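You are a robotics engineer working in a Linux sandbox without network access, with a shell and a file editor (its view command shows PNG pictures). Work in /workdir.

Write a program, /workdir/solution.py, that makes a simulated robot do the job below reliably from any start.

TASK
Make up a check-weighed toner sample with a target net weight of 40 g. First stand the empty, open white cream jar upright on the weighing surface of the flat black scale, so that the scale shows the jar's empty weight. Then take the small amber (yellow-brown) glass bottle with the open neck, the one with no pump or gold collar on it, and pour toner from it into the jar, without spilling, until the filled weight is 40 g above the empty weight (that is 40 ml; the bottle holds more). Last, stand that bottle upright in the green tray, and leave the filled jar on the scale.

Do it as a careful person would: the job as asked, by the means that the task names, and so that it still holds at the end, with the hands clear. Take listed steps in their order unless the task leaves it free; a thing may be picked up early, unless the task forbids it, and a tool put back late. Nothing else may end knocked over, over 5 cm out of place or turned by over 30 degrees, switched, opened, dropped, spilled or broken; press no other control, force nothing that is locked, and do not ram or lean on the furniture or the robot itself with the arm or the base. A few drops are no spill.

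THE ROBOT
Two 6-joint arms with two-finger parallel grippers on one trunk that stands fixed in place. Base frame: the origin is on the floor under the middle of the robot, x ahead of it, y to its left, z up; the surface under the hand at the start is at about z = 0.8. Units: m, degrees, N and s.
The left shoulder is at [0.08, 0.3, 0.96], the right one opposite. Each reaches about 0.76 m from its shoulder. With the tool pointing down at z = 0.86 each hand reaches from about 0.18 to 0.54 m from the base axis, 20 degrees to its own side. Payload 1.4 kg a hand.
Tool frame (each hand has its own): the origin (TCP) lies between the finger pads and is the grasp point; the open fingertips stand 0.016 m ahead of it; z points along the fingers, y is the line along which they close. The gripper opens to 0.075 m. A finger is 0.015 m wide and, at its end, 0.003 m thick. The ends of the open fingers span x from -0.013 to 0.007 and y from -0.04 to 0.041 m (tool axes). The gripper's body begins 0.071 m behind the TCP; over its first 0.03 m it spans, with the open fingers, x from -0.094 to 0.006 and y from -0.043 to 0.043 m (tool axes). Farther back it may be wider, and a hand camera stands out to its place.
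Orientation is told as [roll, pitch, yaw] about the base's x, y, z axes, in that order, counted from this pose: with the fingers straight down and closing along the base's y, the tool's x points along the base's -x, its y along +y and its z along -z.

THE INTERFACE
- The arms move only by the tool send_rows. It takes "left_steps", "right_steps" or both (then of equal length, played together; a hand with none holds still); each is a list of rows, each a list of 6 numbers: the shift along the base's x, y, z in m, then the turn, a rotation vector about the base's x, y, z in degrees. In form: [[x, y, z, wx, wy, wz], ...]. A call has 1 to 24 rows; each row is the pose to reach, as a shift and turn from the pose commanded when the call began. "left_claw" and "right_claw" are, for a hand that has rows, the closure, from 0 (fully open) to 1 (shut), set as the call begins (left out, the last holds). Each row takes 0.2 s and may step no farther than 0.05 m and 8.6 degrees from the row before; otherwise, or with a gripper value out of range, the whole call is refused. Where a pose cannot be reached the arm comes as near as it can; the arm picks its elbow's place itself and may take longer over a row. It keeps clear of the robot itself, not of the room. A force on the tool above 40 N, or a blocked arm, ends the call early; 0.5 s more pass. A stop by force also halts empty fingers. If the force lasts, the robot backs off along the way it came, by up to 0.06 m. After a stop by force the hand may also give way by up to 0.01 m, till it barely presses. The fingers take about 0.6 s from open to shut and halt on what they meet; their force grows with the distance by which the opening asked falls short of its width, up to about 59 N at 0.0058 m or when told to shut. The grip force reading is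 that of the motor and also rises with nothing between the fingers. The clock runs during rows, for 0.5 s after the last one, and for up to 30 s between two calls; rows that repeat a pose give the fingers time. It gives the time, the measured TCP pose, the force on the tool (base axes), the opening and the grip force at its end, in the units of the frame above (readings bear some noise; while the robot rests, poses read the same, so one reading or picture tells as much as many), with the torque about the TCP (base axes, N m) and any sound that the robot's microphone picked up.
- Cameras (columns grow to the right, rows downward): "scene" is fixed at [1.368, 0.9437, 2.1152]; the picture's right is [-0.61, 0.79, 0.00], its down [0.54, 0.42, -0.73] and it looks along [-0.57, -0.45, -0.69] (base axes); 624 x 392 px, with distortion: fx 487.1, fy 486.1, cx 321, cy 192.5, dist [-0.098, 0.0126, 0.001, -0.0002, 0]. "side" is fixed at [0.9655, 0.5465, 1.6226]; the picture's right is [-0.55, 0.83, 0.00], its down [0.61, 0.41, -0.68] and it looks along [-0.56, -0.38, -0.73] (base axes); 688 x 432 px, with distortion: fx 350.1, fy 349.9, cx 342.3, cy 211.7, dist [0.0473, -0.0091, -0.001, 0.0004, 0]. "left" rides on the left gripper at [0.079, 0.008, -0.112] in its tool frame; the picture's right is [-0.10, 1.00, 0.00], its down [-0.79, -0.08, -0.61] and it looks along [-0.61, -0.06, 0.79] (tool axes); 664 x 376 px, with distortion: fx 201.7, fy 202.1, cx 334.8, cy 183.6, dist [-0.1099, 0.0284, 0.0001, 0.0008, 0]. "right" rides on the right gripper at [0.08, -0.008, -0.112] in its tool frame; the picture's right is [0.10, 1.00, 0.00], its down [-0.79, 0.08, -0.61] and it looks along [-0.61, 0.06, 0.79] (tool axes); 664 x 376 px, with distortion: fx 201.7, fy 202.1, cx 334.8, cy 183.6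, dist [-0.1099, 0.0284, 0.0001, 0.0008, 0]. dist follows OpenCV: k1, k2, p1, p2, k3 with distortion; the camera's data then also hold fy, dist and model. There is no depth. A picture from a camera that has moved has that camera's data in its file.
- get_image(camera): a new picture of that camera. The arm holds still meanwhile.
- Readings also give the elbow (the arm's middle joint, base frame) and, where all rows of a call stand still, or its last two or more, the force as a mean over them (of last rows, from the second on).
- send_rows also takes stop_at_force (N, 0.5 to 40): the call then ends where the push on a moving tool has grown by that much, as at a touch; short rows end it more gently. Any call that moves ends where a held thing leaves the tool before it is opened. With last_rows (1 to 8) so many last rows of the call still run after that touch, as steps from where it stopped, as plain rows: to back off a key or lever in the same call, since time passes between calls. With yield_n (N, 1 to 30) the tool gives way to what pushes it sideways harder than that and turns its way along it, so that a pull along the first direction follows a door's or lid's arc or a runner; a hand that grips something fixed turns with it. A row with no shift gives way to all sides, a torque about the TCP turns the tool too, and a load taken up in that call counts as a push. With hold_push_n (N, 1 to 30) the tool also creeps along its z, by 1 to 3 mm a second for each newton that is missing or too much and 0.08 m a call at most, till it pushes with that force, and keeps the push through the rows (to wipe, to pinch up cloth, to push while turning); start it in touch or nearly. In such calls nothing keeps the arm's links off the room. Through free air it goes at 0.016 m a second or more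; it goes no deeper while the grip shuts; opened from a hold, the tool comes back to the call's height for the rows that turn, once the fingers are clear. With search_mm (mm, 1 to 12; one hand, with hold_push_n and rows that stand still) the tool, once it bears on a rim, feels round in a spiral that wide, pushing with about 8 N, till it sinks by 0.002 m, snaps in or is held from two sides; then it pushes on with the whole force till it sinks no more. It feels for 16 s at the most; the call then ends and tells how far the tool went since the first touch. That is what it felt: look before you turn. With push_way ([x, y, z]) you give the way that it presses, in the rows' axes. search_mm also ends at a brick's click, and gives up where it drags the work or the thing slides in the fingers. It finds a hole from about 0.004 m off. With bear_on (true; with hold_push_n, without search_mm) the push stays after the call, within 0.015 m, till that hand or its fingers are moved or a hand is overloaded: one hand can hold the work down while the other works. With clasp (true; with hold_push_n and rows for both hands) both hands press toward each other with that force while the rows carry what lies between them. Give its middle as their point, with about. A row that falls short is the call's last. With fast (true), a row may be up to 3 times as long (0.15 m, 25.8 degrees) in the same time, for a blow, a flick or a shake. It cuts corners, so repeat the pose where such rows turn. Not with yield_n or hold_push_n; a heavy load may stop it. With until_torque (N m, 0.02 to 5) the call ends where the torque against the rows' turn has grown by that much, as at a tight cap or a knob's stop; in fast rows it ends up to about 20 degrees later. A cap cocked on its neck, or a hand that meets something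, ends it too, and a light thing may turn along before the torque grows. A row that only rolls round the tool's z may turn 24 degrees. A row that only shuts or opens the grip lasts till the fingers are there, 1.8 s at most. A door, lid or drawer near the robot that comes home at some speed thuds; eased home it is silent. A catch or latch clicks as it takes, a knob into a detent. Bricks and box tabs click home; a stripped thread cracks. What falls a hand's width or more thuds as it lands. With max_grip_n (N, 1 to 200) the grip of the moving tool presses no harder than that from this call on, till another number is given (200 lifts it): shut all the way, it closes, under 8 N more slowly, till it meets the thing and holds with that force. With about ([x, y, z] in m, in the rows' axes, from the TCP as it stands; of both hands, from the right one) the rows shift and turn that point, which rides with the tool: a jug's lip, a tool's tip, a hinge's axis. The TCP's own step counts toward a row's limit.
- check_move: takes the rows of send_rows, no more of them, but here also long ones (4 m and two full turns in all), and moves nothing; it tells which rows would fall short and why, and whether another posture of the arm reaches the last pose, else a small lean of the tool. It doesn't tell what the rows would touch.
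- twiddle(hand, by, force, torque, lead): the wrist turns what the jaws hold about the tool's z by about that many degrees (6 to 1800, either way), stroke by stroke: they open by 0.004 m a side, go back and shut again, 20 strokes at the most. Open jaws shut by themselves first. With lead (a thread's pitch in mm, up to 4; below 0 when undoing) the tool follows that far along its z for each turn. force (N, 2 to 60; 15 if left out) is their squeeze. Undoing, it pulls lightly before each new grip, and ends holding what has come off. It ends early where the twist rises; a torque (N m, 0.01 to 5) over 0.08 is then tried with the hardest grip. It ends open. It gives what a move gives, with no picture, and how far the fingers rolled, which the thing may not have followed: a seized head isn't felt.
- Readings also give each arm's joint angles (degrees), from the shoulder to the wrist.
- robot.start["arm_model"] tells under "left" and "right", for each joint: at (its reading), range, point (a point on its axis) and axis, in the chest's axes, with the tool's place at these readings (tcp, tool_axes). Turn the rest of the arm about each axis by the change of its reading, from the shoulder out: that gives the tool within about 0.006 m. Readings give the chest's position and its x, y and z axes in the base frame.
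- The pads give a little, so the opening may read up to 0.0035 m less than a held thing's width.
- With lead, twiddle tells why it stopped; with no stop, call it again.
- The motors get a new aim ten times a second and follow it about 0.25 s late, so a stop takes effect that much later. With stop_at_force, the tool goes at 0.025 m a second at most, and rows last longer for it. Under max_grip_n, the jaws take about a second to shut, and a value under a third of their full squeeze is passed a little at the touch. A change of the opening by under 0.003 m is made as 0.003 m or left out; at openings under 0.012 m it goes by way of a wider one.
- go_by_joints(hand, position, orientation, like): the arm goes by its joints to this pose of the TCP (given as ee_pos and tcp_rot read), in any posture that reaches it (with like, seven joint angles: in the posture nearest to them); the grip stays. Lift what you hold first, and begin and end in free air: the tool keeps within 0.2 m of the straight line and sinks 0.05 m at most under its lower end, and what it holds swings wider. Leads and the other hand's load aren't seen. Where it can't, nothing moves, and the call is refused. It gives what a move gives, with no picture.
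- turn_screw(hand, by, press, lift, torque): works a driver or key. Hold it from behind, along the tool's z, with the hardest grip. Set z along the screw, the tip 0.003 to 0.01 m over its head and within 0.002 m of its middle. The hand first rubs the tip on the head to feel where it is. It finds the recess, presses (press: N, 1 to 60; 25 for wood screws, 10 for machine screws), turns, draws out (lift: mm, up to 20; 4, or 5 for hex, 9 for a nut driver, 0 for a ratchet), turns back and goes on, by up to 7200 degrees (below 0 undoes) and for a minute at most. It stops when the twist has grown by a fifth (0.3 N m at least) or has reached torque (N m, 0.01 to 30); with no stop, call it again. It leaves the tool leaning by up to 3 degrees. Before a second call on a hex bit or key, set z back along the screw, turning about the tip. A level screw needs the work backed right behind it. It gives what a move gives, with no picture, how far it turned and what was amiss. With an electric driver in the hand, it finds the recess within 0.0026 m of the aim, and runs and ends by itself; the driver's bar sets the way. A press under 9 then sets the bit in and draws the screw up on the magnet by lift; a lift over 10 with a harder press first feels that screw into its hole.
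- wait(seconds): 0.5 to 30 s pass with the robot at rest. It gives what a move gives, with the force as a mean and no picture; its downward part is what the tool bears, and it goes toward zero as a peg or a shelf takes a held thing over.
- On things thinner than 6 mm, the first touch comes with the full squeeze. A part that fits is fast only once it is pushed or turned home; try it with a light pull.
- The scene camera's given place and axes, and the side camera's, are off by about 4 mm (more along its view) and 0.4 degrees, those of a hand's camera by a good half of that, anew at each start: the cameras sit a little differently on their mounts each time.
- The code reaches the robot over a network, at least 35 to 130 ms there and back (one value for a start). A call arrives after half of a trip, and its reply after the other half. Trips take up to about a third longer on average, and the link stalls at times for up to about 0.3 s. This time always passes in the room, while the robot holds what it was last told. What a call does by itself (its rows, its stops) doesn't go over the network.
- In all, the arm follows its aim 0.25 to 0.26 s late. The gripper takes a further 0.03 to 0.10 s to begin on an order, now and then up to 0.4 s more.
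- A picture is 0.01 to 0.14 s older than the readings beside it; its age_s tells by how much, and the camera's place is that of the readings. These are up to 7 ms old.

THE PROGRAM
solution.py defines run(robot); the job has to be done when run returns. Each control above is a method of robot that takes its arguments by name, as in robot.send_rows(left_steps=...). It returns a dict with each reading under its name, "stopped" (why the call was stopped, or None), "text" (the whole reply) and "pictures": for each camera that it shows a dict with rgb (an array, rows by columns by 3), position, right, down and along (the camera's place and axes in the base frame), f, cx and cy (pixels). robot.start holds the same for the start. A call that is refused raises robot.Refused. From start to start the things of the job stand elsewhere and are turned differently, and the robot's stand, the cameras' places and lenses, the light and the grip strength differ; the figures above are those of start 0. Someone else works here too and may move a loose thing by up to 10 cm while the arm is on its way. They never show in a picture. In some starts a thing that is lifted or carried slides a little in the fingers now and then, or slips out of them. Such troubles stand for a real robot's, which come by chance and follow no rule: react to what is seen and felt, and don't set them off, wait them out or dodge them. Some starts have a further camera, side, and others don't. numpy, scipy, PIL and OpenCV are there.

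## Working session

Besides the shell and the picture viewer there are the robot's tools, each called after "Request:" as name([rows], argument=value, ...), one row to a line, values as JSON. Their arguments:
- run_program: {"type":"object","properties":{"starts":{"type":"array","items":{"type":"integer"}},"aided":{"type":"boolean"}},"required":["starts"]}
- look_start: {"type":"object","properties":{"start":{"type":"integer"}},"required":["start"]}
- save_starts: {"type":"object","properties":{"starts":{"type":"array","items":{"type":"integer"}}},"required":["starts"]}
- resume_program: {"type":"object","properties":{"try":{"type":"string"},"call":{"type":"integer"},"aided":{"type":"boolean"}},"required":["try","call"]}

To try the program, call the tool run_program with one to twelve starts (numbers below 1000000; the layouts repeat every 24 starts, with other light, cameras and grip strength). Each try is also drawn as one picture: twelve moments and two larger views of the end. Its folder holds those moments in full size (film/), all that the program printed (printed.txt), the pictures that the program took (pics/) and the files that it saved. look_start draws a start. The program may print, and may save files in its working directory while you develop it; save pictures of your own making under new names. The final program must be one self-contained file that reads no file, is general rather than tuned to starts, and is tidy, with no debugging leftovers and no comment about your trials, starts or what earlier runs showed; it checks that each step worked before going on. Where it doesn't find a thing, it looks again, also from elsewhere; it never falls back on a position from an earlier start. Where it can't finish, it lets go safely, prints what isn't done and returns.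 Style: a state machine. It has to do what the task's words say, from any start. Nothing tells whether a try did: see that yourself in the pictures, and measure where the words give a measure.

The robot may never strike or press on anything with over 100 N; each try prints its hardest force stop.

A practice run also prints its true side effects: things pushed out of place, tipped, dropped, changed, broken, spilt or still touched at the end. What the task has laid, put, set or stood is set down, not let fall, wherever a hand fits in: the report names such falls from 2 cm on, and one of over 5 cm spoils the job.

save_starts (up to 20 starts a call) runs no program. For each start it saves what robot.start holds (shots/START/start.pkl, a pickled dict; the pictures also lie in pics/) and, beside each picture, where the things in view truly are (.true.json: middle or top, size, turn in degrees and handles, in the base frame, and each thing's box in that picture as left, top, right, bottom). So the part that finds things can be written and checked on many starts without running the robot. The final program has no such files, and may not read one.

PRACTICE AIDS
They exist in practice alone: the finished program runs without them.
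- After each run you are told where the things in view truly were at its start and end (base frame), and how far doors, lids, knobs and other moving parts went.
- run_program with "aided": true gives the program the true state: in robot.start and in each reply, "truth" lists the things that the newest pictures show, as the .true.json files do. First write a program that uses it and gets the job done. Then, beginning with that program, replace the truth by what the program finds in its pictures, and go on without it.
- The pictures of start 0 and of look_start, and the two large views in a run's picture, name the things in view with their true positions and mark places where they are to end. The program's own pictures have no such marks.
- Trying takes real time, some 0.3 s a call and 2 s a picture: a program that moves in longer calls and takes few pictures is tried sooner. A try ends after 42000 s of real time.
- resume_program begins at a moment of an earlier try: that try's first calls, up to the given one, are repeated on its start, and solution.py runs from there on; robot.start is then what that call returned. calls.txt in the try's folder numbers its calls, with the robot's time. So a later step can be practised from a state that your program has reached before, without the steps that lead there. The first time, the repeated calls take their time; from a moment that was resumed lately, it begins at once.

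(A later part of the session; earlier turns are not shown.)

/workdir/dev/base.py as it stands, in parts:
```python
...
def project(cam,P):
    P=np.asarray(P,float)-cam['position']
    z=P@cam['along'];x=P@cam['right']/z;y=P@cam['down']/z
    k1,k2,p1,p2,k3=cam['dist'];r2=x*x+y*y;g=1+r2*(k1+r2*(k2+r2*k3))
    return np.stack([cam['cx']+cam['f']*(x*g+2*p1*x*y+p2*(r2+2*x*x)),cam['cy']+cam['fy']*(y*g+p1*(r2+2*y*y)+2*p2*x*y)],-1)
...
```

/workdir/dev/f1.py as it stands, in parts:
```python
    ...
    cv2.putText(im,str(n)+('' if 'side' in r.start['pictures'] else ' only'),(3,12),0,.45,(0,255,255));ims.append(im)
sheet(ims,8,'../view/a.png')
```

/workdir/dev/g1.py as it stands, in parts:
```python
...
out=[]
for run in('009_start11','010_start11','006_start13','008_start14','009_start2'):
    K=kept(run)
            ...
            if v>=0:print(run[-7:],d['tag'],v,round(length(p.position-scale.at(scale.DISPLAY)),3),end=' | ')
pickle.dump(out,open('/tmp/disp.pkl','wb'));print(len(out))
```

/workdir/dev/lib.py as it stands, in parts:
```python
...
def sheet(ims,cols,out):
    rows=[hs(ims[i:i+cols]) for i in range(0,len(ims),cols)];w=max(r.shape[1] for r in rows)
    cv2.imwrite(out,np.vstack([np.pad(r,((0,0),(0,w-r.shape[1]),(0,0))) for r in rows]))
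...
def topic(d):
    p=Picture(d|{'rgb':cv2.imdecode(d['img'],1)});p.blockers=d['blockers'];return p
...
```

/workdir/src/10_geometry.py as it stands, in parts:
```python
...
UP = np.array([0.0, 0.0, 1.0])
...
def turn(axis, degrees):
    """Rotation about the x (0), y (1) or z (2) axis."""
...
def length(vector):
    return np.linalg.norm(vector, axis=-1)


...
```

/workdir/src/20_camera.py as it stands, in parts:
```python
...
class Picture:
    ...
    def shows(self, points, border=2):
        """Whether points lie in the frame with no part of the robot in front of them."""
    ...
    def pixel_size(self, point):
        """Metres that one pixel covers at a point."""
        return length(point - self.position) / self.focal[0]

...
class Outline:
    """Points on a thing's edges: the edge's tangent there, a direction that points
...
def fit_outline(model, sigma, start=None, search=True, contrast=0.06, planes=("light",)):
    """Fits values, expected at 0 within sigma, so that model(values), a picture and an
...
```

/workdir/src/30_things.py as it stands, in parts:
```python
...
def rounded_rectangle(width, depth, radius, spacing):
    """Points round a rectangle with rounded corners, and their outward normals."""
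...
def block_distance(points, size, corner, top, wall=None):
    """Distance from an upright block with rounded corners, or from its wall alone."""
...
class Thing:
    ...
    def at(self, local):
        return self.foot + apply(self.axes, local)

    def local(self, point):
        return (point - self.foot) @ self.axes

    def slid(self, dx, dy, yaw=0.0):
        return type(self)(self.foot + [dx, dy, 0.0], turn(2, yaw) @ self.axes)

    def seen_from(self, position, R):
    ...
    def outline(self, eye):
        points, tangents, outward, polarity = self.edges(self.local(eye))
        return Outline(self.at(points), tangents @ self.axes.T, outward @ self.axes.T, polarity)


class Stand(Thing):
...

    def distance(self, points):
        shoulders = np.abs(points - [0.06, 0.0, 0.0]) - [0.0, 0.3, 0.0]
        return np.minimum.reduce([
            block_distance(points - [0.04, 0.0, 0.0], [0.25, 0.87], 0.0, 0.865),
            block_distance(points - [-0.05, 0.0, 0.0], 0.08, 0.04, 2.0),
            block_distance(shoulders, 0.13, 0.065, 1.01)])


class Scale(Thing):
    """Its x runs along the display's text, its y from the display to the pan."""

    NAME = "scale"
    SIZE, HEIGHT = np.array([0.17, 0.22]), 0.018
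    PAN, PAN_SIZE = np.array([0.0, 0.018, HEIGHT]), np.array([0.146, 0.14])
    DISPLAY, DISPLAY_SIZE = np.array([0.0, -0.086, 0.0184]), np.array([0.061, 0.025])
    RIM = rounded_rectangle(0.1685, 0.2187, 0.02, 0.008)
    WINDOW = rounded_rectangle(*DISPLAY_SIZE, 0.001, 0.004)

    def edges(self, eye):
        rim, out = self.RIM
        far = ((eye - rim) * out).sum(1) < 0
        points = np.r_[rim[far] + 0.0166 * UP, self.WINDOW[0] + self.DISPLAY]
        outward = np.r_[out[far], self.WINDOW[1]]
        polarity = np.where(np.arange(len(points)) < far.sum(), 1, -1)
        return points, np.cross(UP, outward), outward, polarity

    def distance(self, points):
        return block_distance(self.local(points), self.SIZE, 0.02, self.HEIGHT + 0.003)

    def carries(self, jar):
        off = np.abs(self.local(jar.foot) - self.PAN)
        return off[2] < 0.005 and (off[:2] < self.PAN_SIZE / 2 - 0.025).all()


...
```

```bash
cd /workdir/dev && cat > g2.py <<'EOF'
from lib import *
D=pickle.load(open('/tmp/disp.pkl','rb'))
RES=.00025
def patch(e):
    p=topic(e['d']);scale=Scale(e['foot'],e['axes'])
    pts,out=Scale.WINDOW
    def model(v):
        s=Scale(scale.at(scale.DISPLAY),scale.axes).slid(*v)
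        return p,Outline(s.at(pts),np.cross(UP,out)@s.axes.T,out@s.axes.T,-np.ones(len(pts)))
    f=fit_outline(model,[.004,.004,.7]);s=Scale(scale.at(scale.DISPLAY),scale.axes).slid(*f.values)
    U,V=np.meshgrid(np.arange(-.034,.034,RES)+RES/2,-np.arange(-.015,.015,RES)-RES/2)
    px=p.project(s.at(np.stack([U,V,0*U],-1))).astype(np.float32)
    g=cv2.remap(p.rgb.mean(2),px,None,cv2.INTER_LANCZOS4)
    inner=g[20:-20,30:-30];hi=np.percentile(inner,85);lo=np.median(np.r_[g[:3].ravel(),g[-3:].ravel()])
    return (g-lo)/(hi-lo),f.support
acc={}
for e in D:
    if e['v']>=0 and not(e['run']=='009_start11' and e['tag'].startswith('reader')):
        g,s=patch(e)
        if s>.8:acc.setdefault(e['v'],[]).append(g)
pickle.dump(acc,open('/tmp/acc.pkl','wb'))
ims=[]
for v in sorted(acc):
    im=cv2.cvtColor((np.clip(np.mean(acc[v],0)*.85,0,1)*255).astype(np.uint8),cv2.COLOR_GRAY2BGR);cv2.putText(im,f'{v} n{len(acc[v])}',(2,9),0,.35,(0,255,255));ims.append(im)
sheet(ims,5,'../view/a.png')
EOF
python g2.py
```

```text
(no output)
```

View /workdir/view/a.png

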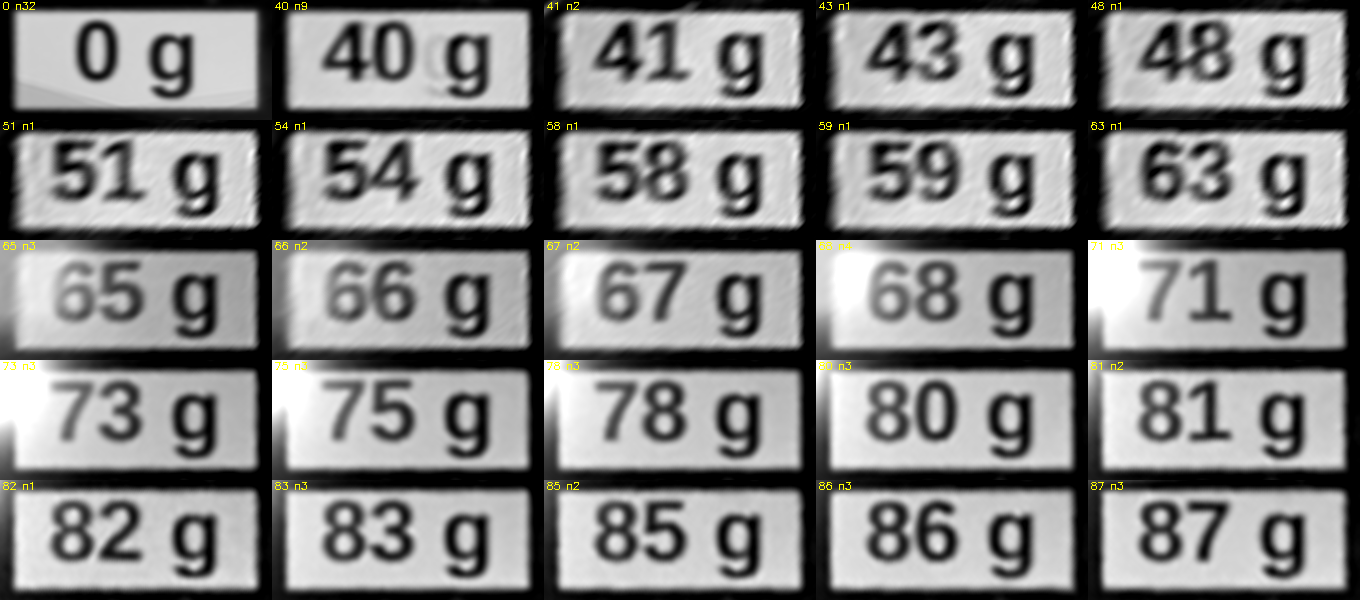

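```bash
cd /workdir/dev && cat > g3.py <<'EOF'
from lib import *
acc=pickle.load(open('/tmp/acc.pkl','rb'))
# strokes in half mm: x from cell's left, y above baseline
S={'0':"11,26 7,25 5,20 4,14 5,8 7,3 11,2 16,3 18,8 18,14 18,20 16,25 11,26",
'1':"5,22 12,26 12,2 4,2 20,2",
'2':"4,22 7,25 11,26 16,25 18,21 16,16 7,8 4,2 19,2",
'3':"4,22 7,26 12,26 17,24 17,18 11,14 17,12 19,8 17,3 11,2 6,3 4,6",
'4':"16,2 16,26 14,26 3,9 3,8 21,8",
'5':"18,26 6,26 5,15 12,17 17,15 19,9 17,4 11,2 6,3 4,6",
'6':"17,24 12,26 7,24 4,17 4,10 7,3 12,2 17,4 19,9 17,14 12,16 5,13",
'7':"4,26 19,26 13,16 10,9 9,2",
'8':"11,14 6,17 5,22 7,26 15,26 18,22 17,17 11,14 5,12 4,7 6,3 11,2 17,3 19,7 17,12 11,14",
'9':"6,4 11,2 16,4 19,11 19,18 16,25 11,26 6,24 4,19 6,14 11,12 18,15",
'g':"20,20 20,-1 17,-6 12,-7 6,-5 12,-7 17,-6 20,-1 20,7 15,3 10,2 6,4 4,10 6,17 10,20 15,19 20,14"}
S={k:np.array([p.split(',') for p in v.split()],int) for k,v in S.items()}
W,H,BASE=23,40,32
def draw(pts,th,blur):
    im=np.zeros((H*4,W*4),np.uint8);cv2.polylines(im,[np.int32((pts*[1,-1]+[0,BASE])*4)],False,255,th)
    return cv2.GaussianBlur(cv2.resize(im.astype(np.float32),(W,H),interpolation=cv2.INTER_AREA),(0,0),blur,borderType=cv2.BORDER_CONSTANT)
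data={k:[] for k in S}
for v,gs in acc.items():
    for g in gs[:6]:
        f=-cv2.resize(g,None,fx=.5,fy=.5,interpolation=cv2.INTER_AREA).astype(np.float32)
        m=cv2.matchTemplate(f,draw(S['g'],20,1.8),cv2.TM_CCOEFF_NORMED);n=len(str(v));x0=int(68+(23*n+11.5+25)/2-25)
        sub=m[:,x0-5:x0+6];y,x=np.unravel_index(sub.argmax(),sub.shape)
        if sub.max()<.7:continue
        px=lambda a,b,c:.5*(a-c)/(a-2*b+c)
        xs=x0-5+x+px(*sub[y,x-1:x+2]);ys=y+px(*sub[y-1:y+2,x])
        if v in(0,40,80):print(v,round(xs,1),round(ys,1),round(sub.max(),2),end=' | ')
        cut=lambda x:cv2.getRectSubPix(f,(W,H),(x+(W-1)/2,ys+(H-1)/2))
        data['g'].append(cut(xs))
        for k,ch in enumerate(str(v)[::-1]):
            if k==0 or not 64<=v<=78:data[ch].append(cut(xs-11.5-23*(k+1)))
def nz(a):a=a-a.mean();return a/np.linalg.norm(a)
M={k:nz(np.mean([nz(a) for a in v],0)) for k,v in data.items()}
sc=lambda k,p,th,b:(nz(draw(p,th,b))*M[k]).sum()
print()
for th in(16,18,20,22):print(th,[round(np.mean([sc(k,S[k],th,b) for k in S]),3) for b in(1.2,1.5,1.8,2.1)])
ims=[];ims2=[]
for k in S:
    p=S[k].copy();best=b0=sc(k,p,20,1.7)
    for it in range(3):
        for u in np.unique(p,axis=0):
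            idx=(p==u).all(1)
            for d in([1,0],[-1,0],[0,1],[0,-1]):
                q=p.copy();q[idx]+=d
                if np.abs(q-S[k]).max()>1:continue
                s=sc(k,q,20,1.7)
                if s>best+.0015:best,p=s,q
    print(f'"{k}": "'+' '.join(f'{a},{b}' for a,b in p)+'",',len(data[k]),round(b0,3),round(best,3))
    for a,l in((M[k],ims),(draw(p,20,.3),ims2)):l.append(cv2.cvtColor(cv2.resize(cv2.normalize(a,None,0,255,cv2.NORM_MINMAX).astype(np.uint8),None,fx=4,fy=4),cv2.COLOR_GRAY2BGR))
sheet(ims+ims2,11,'../view/a.png')
EOF
python g3.py
```

```text
0 74.9 7.9 0.89 | 0 72.9 7.9 0.9 | 0 72.9 7.8 0.9 | 0 72.7 7.4 0.89 | 0 73.0 8.0 0.89 | 0 73.2 7.9 0.88 | 80 84.7 7.7 0.9 | 80 84.7 7.6 0.9 | 80 84.7 7.6 0.91 | 40 85.3 7.7 0.92 | 40 85.4 7.7 0.92 | 40 85.3 7.7 0.92 | 40 84.0 7.8 0.97 | 40 85.1 7.7 0.9 | 40 85.1 7.9 0.9 | 
16 [np.float32(0.834), np.float32(0.848), np.float32(0.854), np.float32(0.854)]
18 [np.float32(0.846), np.float32(0.855), np.float32(0.858), np.float32(0.855)]
20 [np.float32(0.854), np.float32(0.86), np.float32(0.86), np.float32(0.855)]
22 [np.float32(0.86), np.float32(0.863), np.float32(0.861), np.float32(0.854)]
"0": "11,27 6,26 4,21 3,14 4,7 6,2 11,2 15,3 17,8 17,14 17,20 15,25 11,27", 15 0.813 0.964
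"1": "4,23 11,27 11,2 4,2 19,2", 8 0.907 0.976
"2": "3,23 6,26 11,27 16,25 18,21 15,16 6,9 3,2 19,2", 1 0.887 0.973
"3": "3,23 6,27 13,27 17,24 16,18 10,14 16,11 19,8 16,3 11,2 5,2 3,5", 8 0.899 0.977
"4": "15,2 15,26 13,27 2,10 2,8 21,8", 11 0.847 0.949
"5": "17,27 5,27 4,15 12,16 16,15 19,9 16,4 11,1 5,2 3,5", 12 0.835 0.952
"6": "17,24 12,27 6,25 3,18 3,9 6,2 12,1 16,4 19,9 16,14 12,16 5,14", 6 0.843 0.964
"7": "3,27 18,26 12,16 9,10 8,2", 5 0.911 0.979
"8": "10,15 5,16 4,23 6,27 15,26 17,22 16,18 10,15 4,13 3,6 5,2 11,1 16,4 19,7 16,11 10,15", 26 0.747 0.913
"9": "5,3 11,2 16,4 18,11 18,18 15,25 11,27 5,25 3,20 5,13 10,12 18,16", 1 0.847 0.945
"g": "20,20 21,-1 18,-6 12,-8 6,-6 12,-8 18,-6 21,-1 20,7 15,3 10,2 6,4 4,10 5,18 10,21 16,19 20,14", 61 0.933 0.962
```

View /workdir/view/a.png

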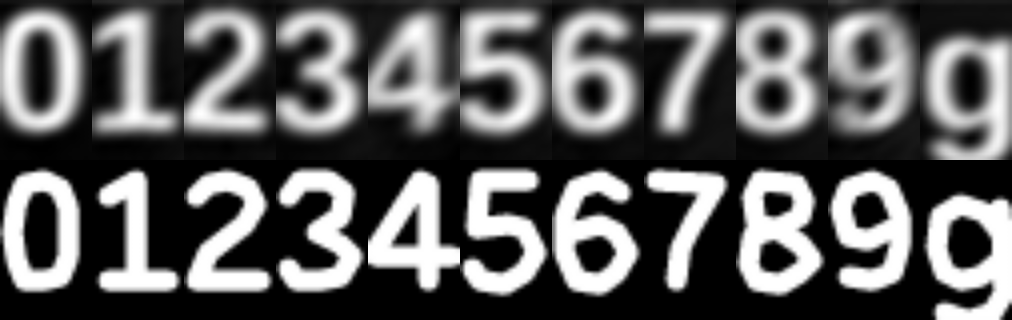

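```bash
cd /workdir/dev && python - <<'EOF'
s=open('g3.py').read()
a=s.index("S={'0'");b=s.index("S={k:np.array")
s=s[:a]+'''S={'0':"10,26 7,25 5,21 4,14 5,6 7,3 10,2 13,2 16,3 18,7 18,21 16,25 13,26 10,26",
'1':"5,22 12,26 12,2 4,2 20,2",
'2':"4,22 7,25 11,26 16,25 18,21 16,16 7,8 4,2 19,2",
'3':"4,22 7,26 13,26 17,24 17,18 11,14 17,12 19,8 17,3 11,2 6,3 4,6",
'4':"16,2 16,26 14,26 3,9 3,8 21,8",
'5':"18,26 6,26 5,15 12,17 17,15 19,11 18,5 14,2 9,2 4,6",
'6':"17,24 14,26 10,26 6,23 4,17 5,7 8,3 14,2 18,5 18,13 15,16 10,16 5,13",
'7':"4,26 19,26 13,16 10,9 9,2",
'8':"9,15 5,19 5,23 9,26 14,26 18,23 17,18 14,15 8,14 4,10 5,4 9,2 14,2 18,5 18,11 14,15",
'9':"6,4 9,2 14,2 17,6 19,16 17,23 14,26 8,26 5,23 5,16 8,12 13,12 18,15",
'g':"18,20 18,-1 15,-6 10,-7 5,-5 10,-7 15,-6 18,-1 18,7 13,3 8,2 4,5 3,13 6,19 11,20 18,14"}
'''+s[b:]
s=s.replace("cut(xs-11.5-23*(k+1))","cut(xs-14.3-23*(k+1))").replace("ys+(H-1)/2","ys-.5+(H-1)/2").replace("-S[k]).max()>1","-S[k]).max()>2").replace("/2-25)","/2-23)").replace(".0015",".0005").replace("range(3)","range(5)")
open('g3.py','w').write(s)
EOF
python g3.py
```

```text
0 76.9 7.9 0.85 | 0 74.8 7.9 0.86 | 0 74.7 7.8 0.86 | 0 74.4 7.5 0.85 | 0 75.0 8.0 0.85 | 0 75.1 8.0 0.84 | 80 86.6 7.7 0.87 | 80 86.6 7.7 0.86 | 80 86.6 7.7 0.87 | 40 87.3 7.7 0.89 | 40 87.3 7.7 0.9 | 40 87.2 7.7 0.9 | 40 86.0 7.8 0.96 | 40 87.0 7.8 0.87 | 40 87.0 8.0 0.87 | 
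16 [np.float32(0.899), np.float32(0.909), np.float32(0.912), np.float32(0.906)]
18 [np.float32(0.91), np.float32(0.915), np.float32(0.914), np.float32(0.906)]
20 [np.float32(0.917), np.float32(0.919), np.float32(0.915), np.float32(0.905)]
22 [np.float32(0.921), np.float32(0.92), np.float32(0.914), np.float32(0.902)]
"0": "10,27 6,25 4,22 3,14 4,6 6,2 10,1 13,2 16,3 18,7 18,21 16,25 13,26 10,27", 15 0.943 0.988
"1": "4,23 12,27 11,2 4,1 20,2", 8 0.951 0.978
"2": "3,23 6,26 13,27 17,25 18,21 17,16 7,8 3,1 19,2", 1 0.948 0.983
"3": "3,23 7,26 14,27 17,24 18,18 10,14 16,12 19,8 18,3 12,1 5,2 3,5", 8 0.935 0.981
"4": "15,1 16,26 13,26 1,10 2,7 21,7", 11 0.923 0.976
"5": "18,26 5,27 3,15 12,16 16,15 19,11 18,5 15,2 8,1 2,4", 12 0.878 0.976
"6": "18,24 15,26 9,26 5,24 3,18 4,5 7,2 15,1 19,6 18,13 14,15 11,15 3,13", 6 0.899 0.982
"7": "3,26 19,26 13,16 10,10 8,1", 5 0.972 0.989
"8": "8,14 3,19 3,24 9,27 14,26 18,23 16,18 13,14 7,15 2,9 3,3 8,1 15,1 18,5 18,10 13,14", 26 0.853 0.974
"9": "5,3 8,1 15,2 18,6 19,16 17,23 14,26 9,26 4,24 3,15 8,12 12,12 18,15", 1 0.893 0.955
"g": "18,20 19,-1 16,-7 11,-8 3,-6 11,-8 16,-7 19,-1 18,7 15,2 7,2 3,4 2,14 5,19 11,20 19,16", 61 0.89 0.961
```

View /workdir/view/a.png

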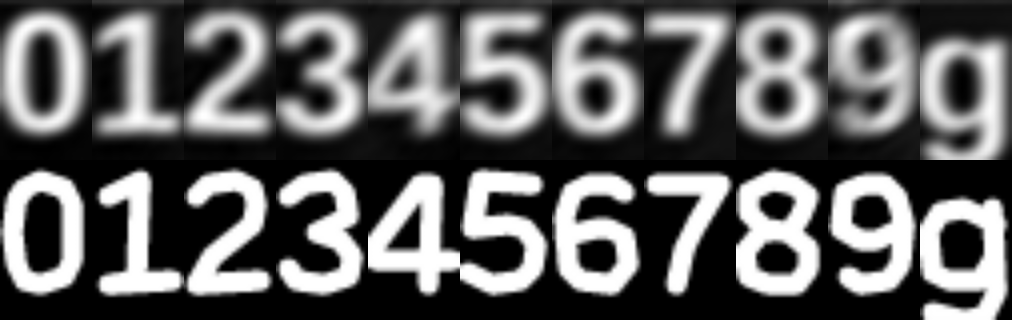

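```bash
cd /workdir && cat > src/35_display.py <<'EOF'
# ----------------------------------------------------------------------------
# Reading the scale's display
# ----------------------------------------------------------------------------

DOT = 0.0005
GLYPH_WIDTH, GLYPH_HEIGHT, BASELINE, SPACE = 23, 40, 32, 14
# Each glyph as one stroke of a broad pen, in dots from the left end of its baseline.
GLYPHS = {
    "0": "10,27 6,25 4,22 3,14 4,6 6,2 10,1 13,2 16,3 18,7 18,21 16,25 13,26 10,27",
    "1": "4,23 12,27 11,2 4,1 20,2",
    "2": "3,23 6,26 13,27 17,25 18,21 17,16 7,8 3,1 19,2",
    "3": "3,23 7,26 14,27 17,24 18,18 10,14 16,12 19,8 18,3 12,1 5,2 3,5",
    "4": "15,1 16,26 13,26 1,10 2,7 21,7",
    "5": "18,26 5,27 3,15 12,16 16,15 19,11 18,5 15,2 8,1 2,4",
    "6": "18,24 15,26 9,26 5,24 3,18 4,5 7,2 15,1 19,6 18,13 14,15 11,15 3,13",
    "7": "3,26 19,26 13,16 10,10 8,1",
    "8": "8,14 3,19 3,24 9,27 14,26 18,23 16,18 13,14 7,15 2,9 3,3 8,1 15,1 18,5 18,10 13,14",
    "9": "4,4 7,2 13,2 17,4 19,10 18,23 15,26 7,27 3,22 4,15 8,12 11,12 18,15",
    "g": "18,20 19,-1 16,-7 11,-8 3,-6 11,-8 16,-7 19,-1 18,7 15,2 7,2 3,4 2,14 5,19 11,20 19,16",
}


def drawn(glyph, blur):
    stroke = np.array([point.split(",") for point in GLYPHS[glyph].split()], int)
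    ink = np.zeros((4 * GLYPH_HEIGHT, 4 * GLYPH_WIDTH), np.uint8)
    cv2.polylines(ink, [np.int32(4 * (stroke * [1, -1] + [0, BASELINE]))], False, 1, 20)
    ink = cv2.resize(ink.astype(np.float32), None, fx=0.25, fy=0.25, interpolation=cv2.INTER_AREA)
    return -cv2.GaussianBlur(ink, (0, 0), blur[0], sigmaY=blur[1], borderType=cv2.BORDER_CONSTANT)


def read_display(picture, scale):
    """The grams that the display shows, or None where the picture leaves any doubt."""
    display, eye = scale.display, picture.position
    if picture.pixel_size(display.foot) > 0.0018 or not picture.shows(display.at(display.TEXT)).all():
        return None
    fit = fit_outline(lambda shift: (picture, display.slid(*shift).outline(eye)), [0.004, 0.004])
    x, y = np.meshgrid(np.arange(-80, 80) + 0.5, np.arange(30, -30, -1) - 0.5)
    pixels = picture.project(display.slid(*fit.values).at(np.stack([x, y, 0 * x], -1) * DOT))
    face = cv2.remap(picture.rgb.mean(2), pixels.astype(np.float32), None, cv2.INTER_CUBIC)
    blur = [0.65 / length(np.diff(pixels, axis=axis)).mean() for axis in (1, 0)]
    match = {glyph: cv2.matchTemplate(face, drawn(glyph, blur), cv2.TM_CCOEFF_NORMED) for glyph in GLYPHS}

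    # The text is centred, so the place of its unit tells how many digits there are.
    row, column = np.unravel_index(match["g"][3:13, 82:115].argmax(), (10, 33)) + np.array([3, 82])
    count = (column - 75.3) / (GLYPH_WIDTH / 2)
    note = [round(fit.support, 2), round(float(count), 2), round(float(match['g'][row, column]), 2)]; read_display.note = note  #DEV
    if match["g"][row, column] < 0.7 or abs(count - round(count)) > 0.33:
        return None
    text = ""
    for left in column - SPACE - GLYPH_WIDTH * np.arange(round(count), 0, -1):
        errors = [1 - match[digit][row - 2:row + 3, left - 2:left + 3].max() for digit in "0123456789"]
        best, second = np.sort(errors)[:2]
        note.append((int(np.argmin(errors)), round(float(best), 2), round(float(second / best), 1)))  #DEV
        if best > 0.25 or second < 1.35 * best:
            return None
        text += str(np.argmin(errors))
    return int(text)


EOF
python - <<'EOF'
s=open('/workdir/src/30_things.py').read()
s=s.replace('''    def slid(self, dx, dy, yaw=0.0):
        return type(self)(self.foot + [dx, dy, 0.0], turn(2, yaw) @ self.axes)
''','''    def slid(self, dx, dy, dz=0.0, yaw=0.0):
        return type(self)(self.foot + [dx, dy, dz], turn(2, yaw) @ self.axes)
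''')
a=s.index('class Scale(Thing)');b=s.index('    def distance(self, points):\n        return block_distance(self.local(points), self.SIZE, 0.02')
s=s[:a]+'''class Display(Thing):
    SIZE = np.array([0.061, 0.025])
    FRAME = rounded_rectangle(*SIZE, 0.001, 0.004)
    TEXT = rounded_rectangle(0.044, 0.016, 0.001, 0.008)[0]

    def edges(self, eye):
        points, outward = self.FRAME
        return points, np.cross(UP, outward), outward, -np.ones(len(points))


class Scale(Thing):
    """Its x runs along the display's text, its y from the display to the pan."""

    NAME = "scale"
    SIZE, HEIGHT = np.array([0.17, 0.22]), 0.018
    PAN, PAN_SIZE = np.array([0.0, 0.018, HEIGHT]), np.array([0.146, 0.14])
    DISPLAY = np.array([0.0, -0.086, 0.0184])
    RIM = rounded_rectangle(0.1685, 0.2187, 0.02, 0.008)

    @property
    def display(self):
        return Display(self.at(self.DISPLAY), self.axes)

    def edges(self, eye):
        rim, out = self.RIM
        far = ((eye - rim) * out).sum(1) < 0
        points = np.r_[rim[far] + 0.0166 * UP, Display.FRAME[0] + self.DISPLAY]
        outward = np.r_[out[far], Display.FRAME[1]]
        polarity = np.where(np.arange(len(points)) < far.sum(), 1, -1)
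        return points, np.cross(UP, outward), outward, polarity

'''+s[b:]
open('/workdir/src/30_things.py','w').write(s)
EOF
cd dev && cat > g4.py <<'EOF'
from lib import *
import time
D=pickle.load(open('/tmp/disp.pkl','rb'));t=time.time();ok=0;seq=[];rat=[]
for e in D:
    read_display.note=None
    p=topic(e['d']);p.blockers=np.zeros((0,4))
    v=read_display(p,Scale(e['foot'],e['axes']))
    if e['v']<0:seq.append('-' if v is None else str(v))
    elif v!=e['v']:print(e['run'],e['tag'],e['v'],v,read_display.note)
    else:ok+=1;rat+=[n[1:] for n in read_display.note[3:]]
print(ok,' '.join(seq),(time.time()-t)/len(D));print(np.percentile(rat,[0,10,50,90,100],axis=0))
EOF
python g4.py
```

```text
009_start11 cal 0 None [np.float64(0.45), 1.1, 0.38]
009_start11 cal 0 None [np.float64(0.69), 1.02, 0.29]
009_start11 cal 0 None None
009_start11 cal 0 None None
009_start11 reader 78.0 48 None None
009_start11 reader 84.0 58 None None
009_start11 pour 88.5 a 64 None [np.float64(0.79), 2.06, 0.95, (3, 0.74, 1.1)]
009_start11 pour 88.5 b 66 None [np.float64(0.79), 2.06, 0.95, (3, 0.74, 1.2)]
009_start11 pour 88.5 c 66 None [np.float64(0.79), 2.06, 0.95, (3, 0.76, 1.1)]
009_start11 pour 90.0 a 65 None [np.float64(0.81), 2.06, 0.95, (3, 0.47, 1.4)]
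009_start11 pour 90.0 b 65 None [np.float64(0.81), 2.06, 0.95, (3, 0.46, 1.4)]
009_start11 pour 90.0 c 66 None [np.float64(0.81), 2.06, 0.95, (3, 0.47, 1.5)]
009_start11 reader 90.0 66 None None
009_start11 pour 91.5 a 67 None [np.float64(0.83), 2.06, 0.95, (3, 0.31, 1.1)]
009_start11 pour 91.5 b 68 None [np.float64(0.83), 2.06, 0.95, (3, 0.32, 1.1)]
009_start11 pour 91.5 c 68 None [np.float64(0.83), 2.06, 0.95, (3, 0.31, 1.1)]
009_start11 reader 96.0 75 None None
009_start11 reader 102.0 83 None None
006_start13 cal 0 None [np.float64(0.69), 0.93, 0.59]
006_start13 cal 0 None [np.float64(0.69), 3.28, 0.28]
006_start13 cal 0 None None
006_start13 cal 0 None [np.float64(0.62), 1.02, 0.69]
008_start14 cal 0 None [np.float64(0.74), 1.02, 0.42]
008_start14 display jar 40 0 [np.float64(1.0), 1.02, 0.94, (0, 0.03, 6.3)]
009_start2 cal 0 None None
009_start2 cal 0 None [np.float64(0.57), 1.02, 0.6]
81 - - - - - - - - - - - - - - - - - - - - - - - - - - - - - - - - - - - - - - - - - - - - - - - - - - - - - - - 68 40 40 40 40 40 40 40 40 40 40 40 40 40 40 40 40 40 40 40 40 40 40 40 40 40 40 40 40 40 40 40 40 40 40 40 40 40 40 40 40 40 40 40 40 40 40 40 40 40 40 40 40 40 40 40 40 40 40 40 40 40 40 40 40 0 0 0 0 0 0 0 0 0 0 0 0 0 0 0 0 0 0 0 0 0 0 0 0 0 0 0 0 0 0 0 0 0 0 0 0 0 0 0 0 0 0 0 0 0 0 0 0 0 0 0 0 0 0 0 0 0 0 0 0 0 0 0 0 0 0 0 0 0 0 0 0 0 - - - - - - - - 40 40 40 - 40 40 40 40 40 40 - - - - - - - - - - - - - - - - - - - - - - - - - - - - - - - - - - - - - - - - - - - - - - - - - 40 40 40 40 40 40 40 40 40 - 40 40 40 40 40 40 40 40 40 40 40 40 - 40 40 40 40 40 40 40 40 40 0.0494647707257952
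[[ 0.02  1.5 ]
 [ 0.03  2.61]
 [ 0.04  5.65]
 [ 0.07 12.19]
 [ 0.16 20.5 ]]
```

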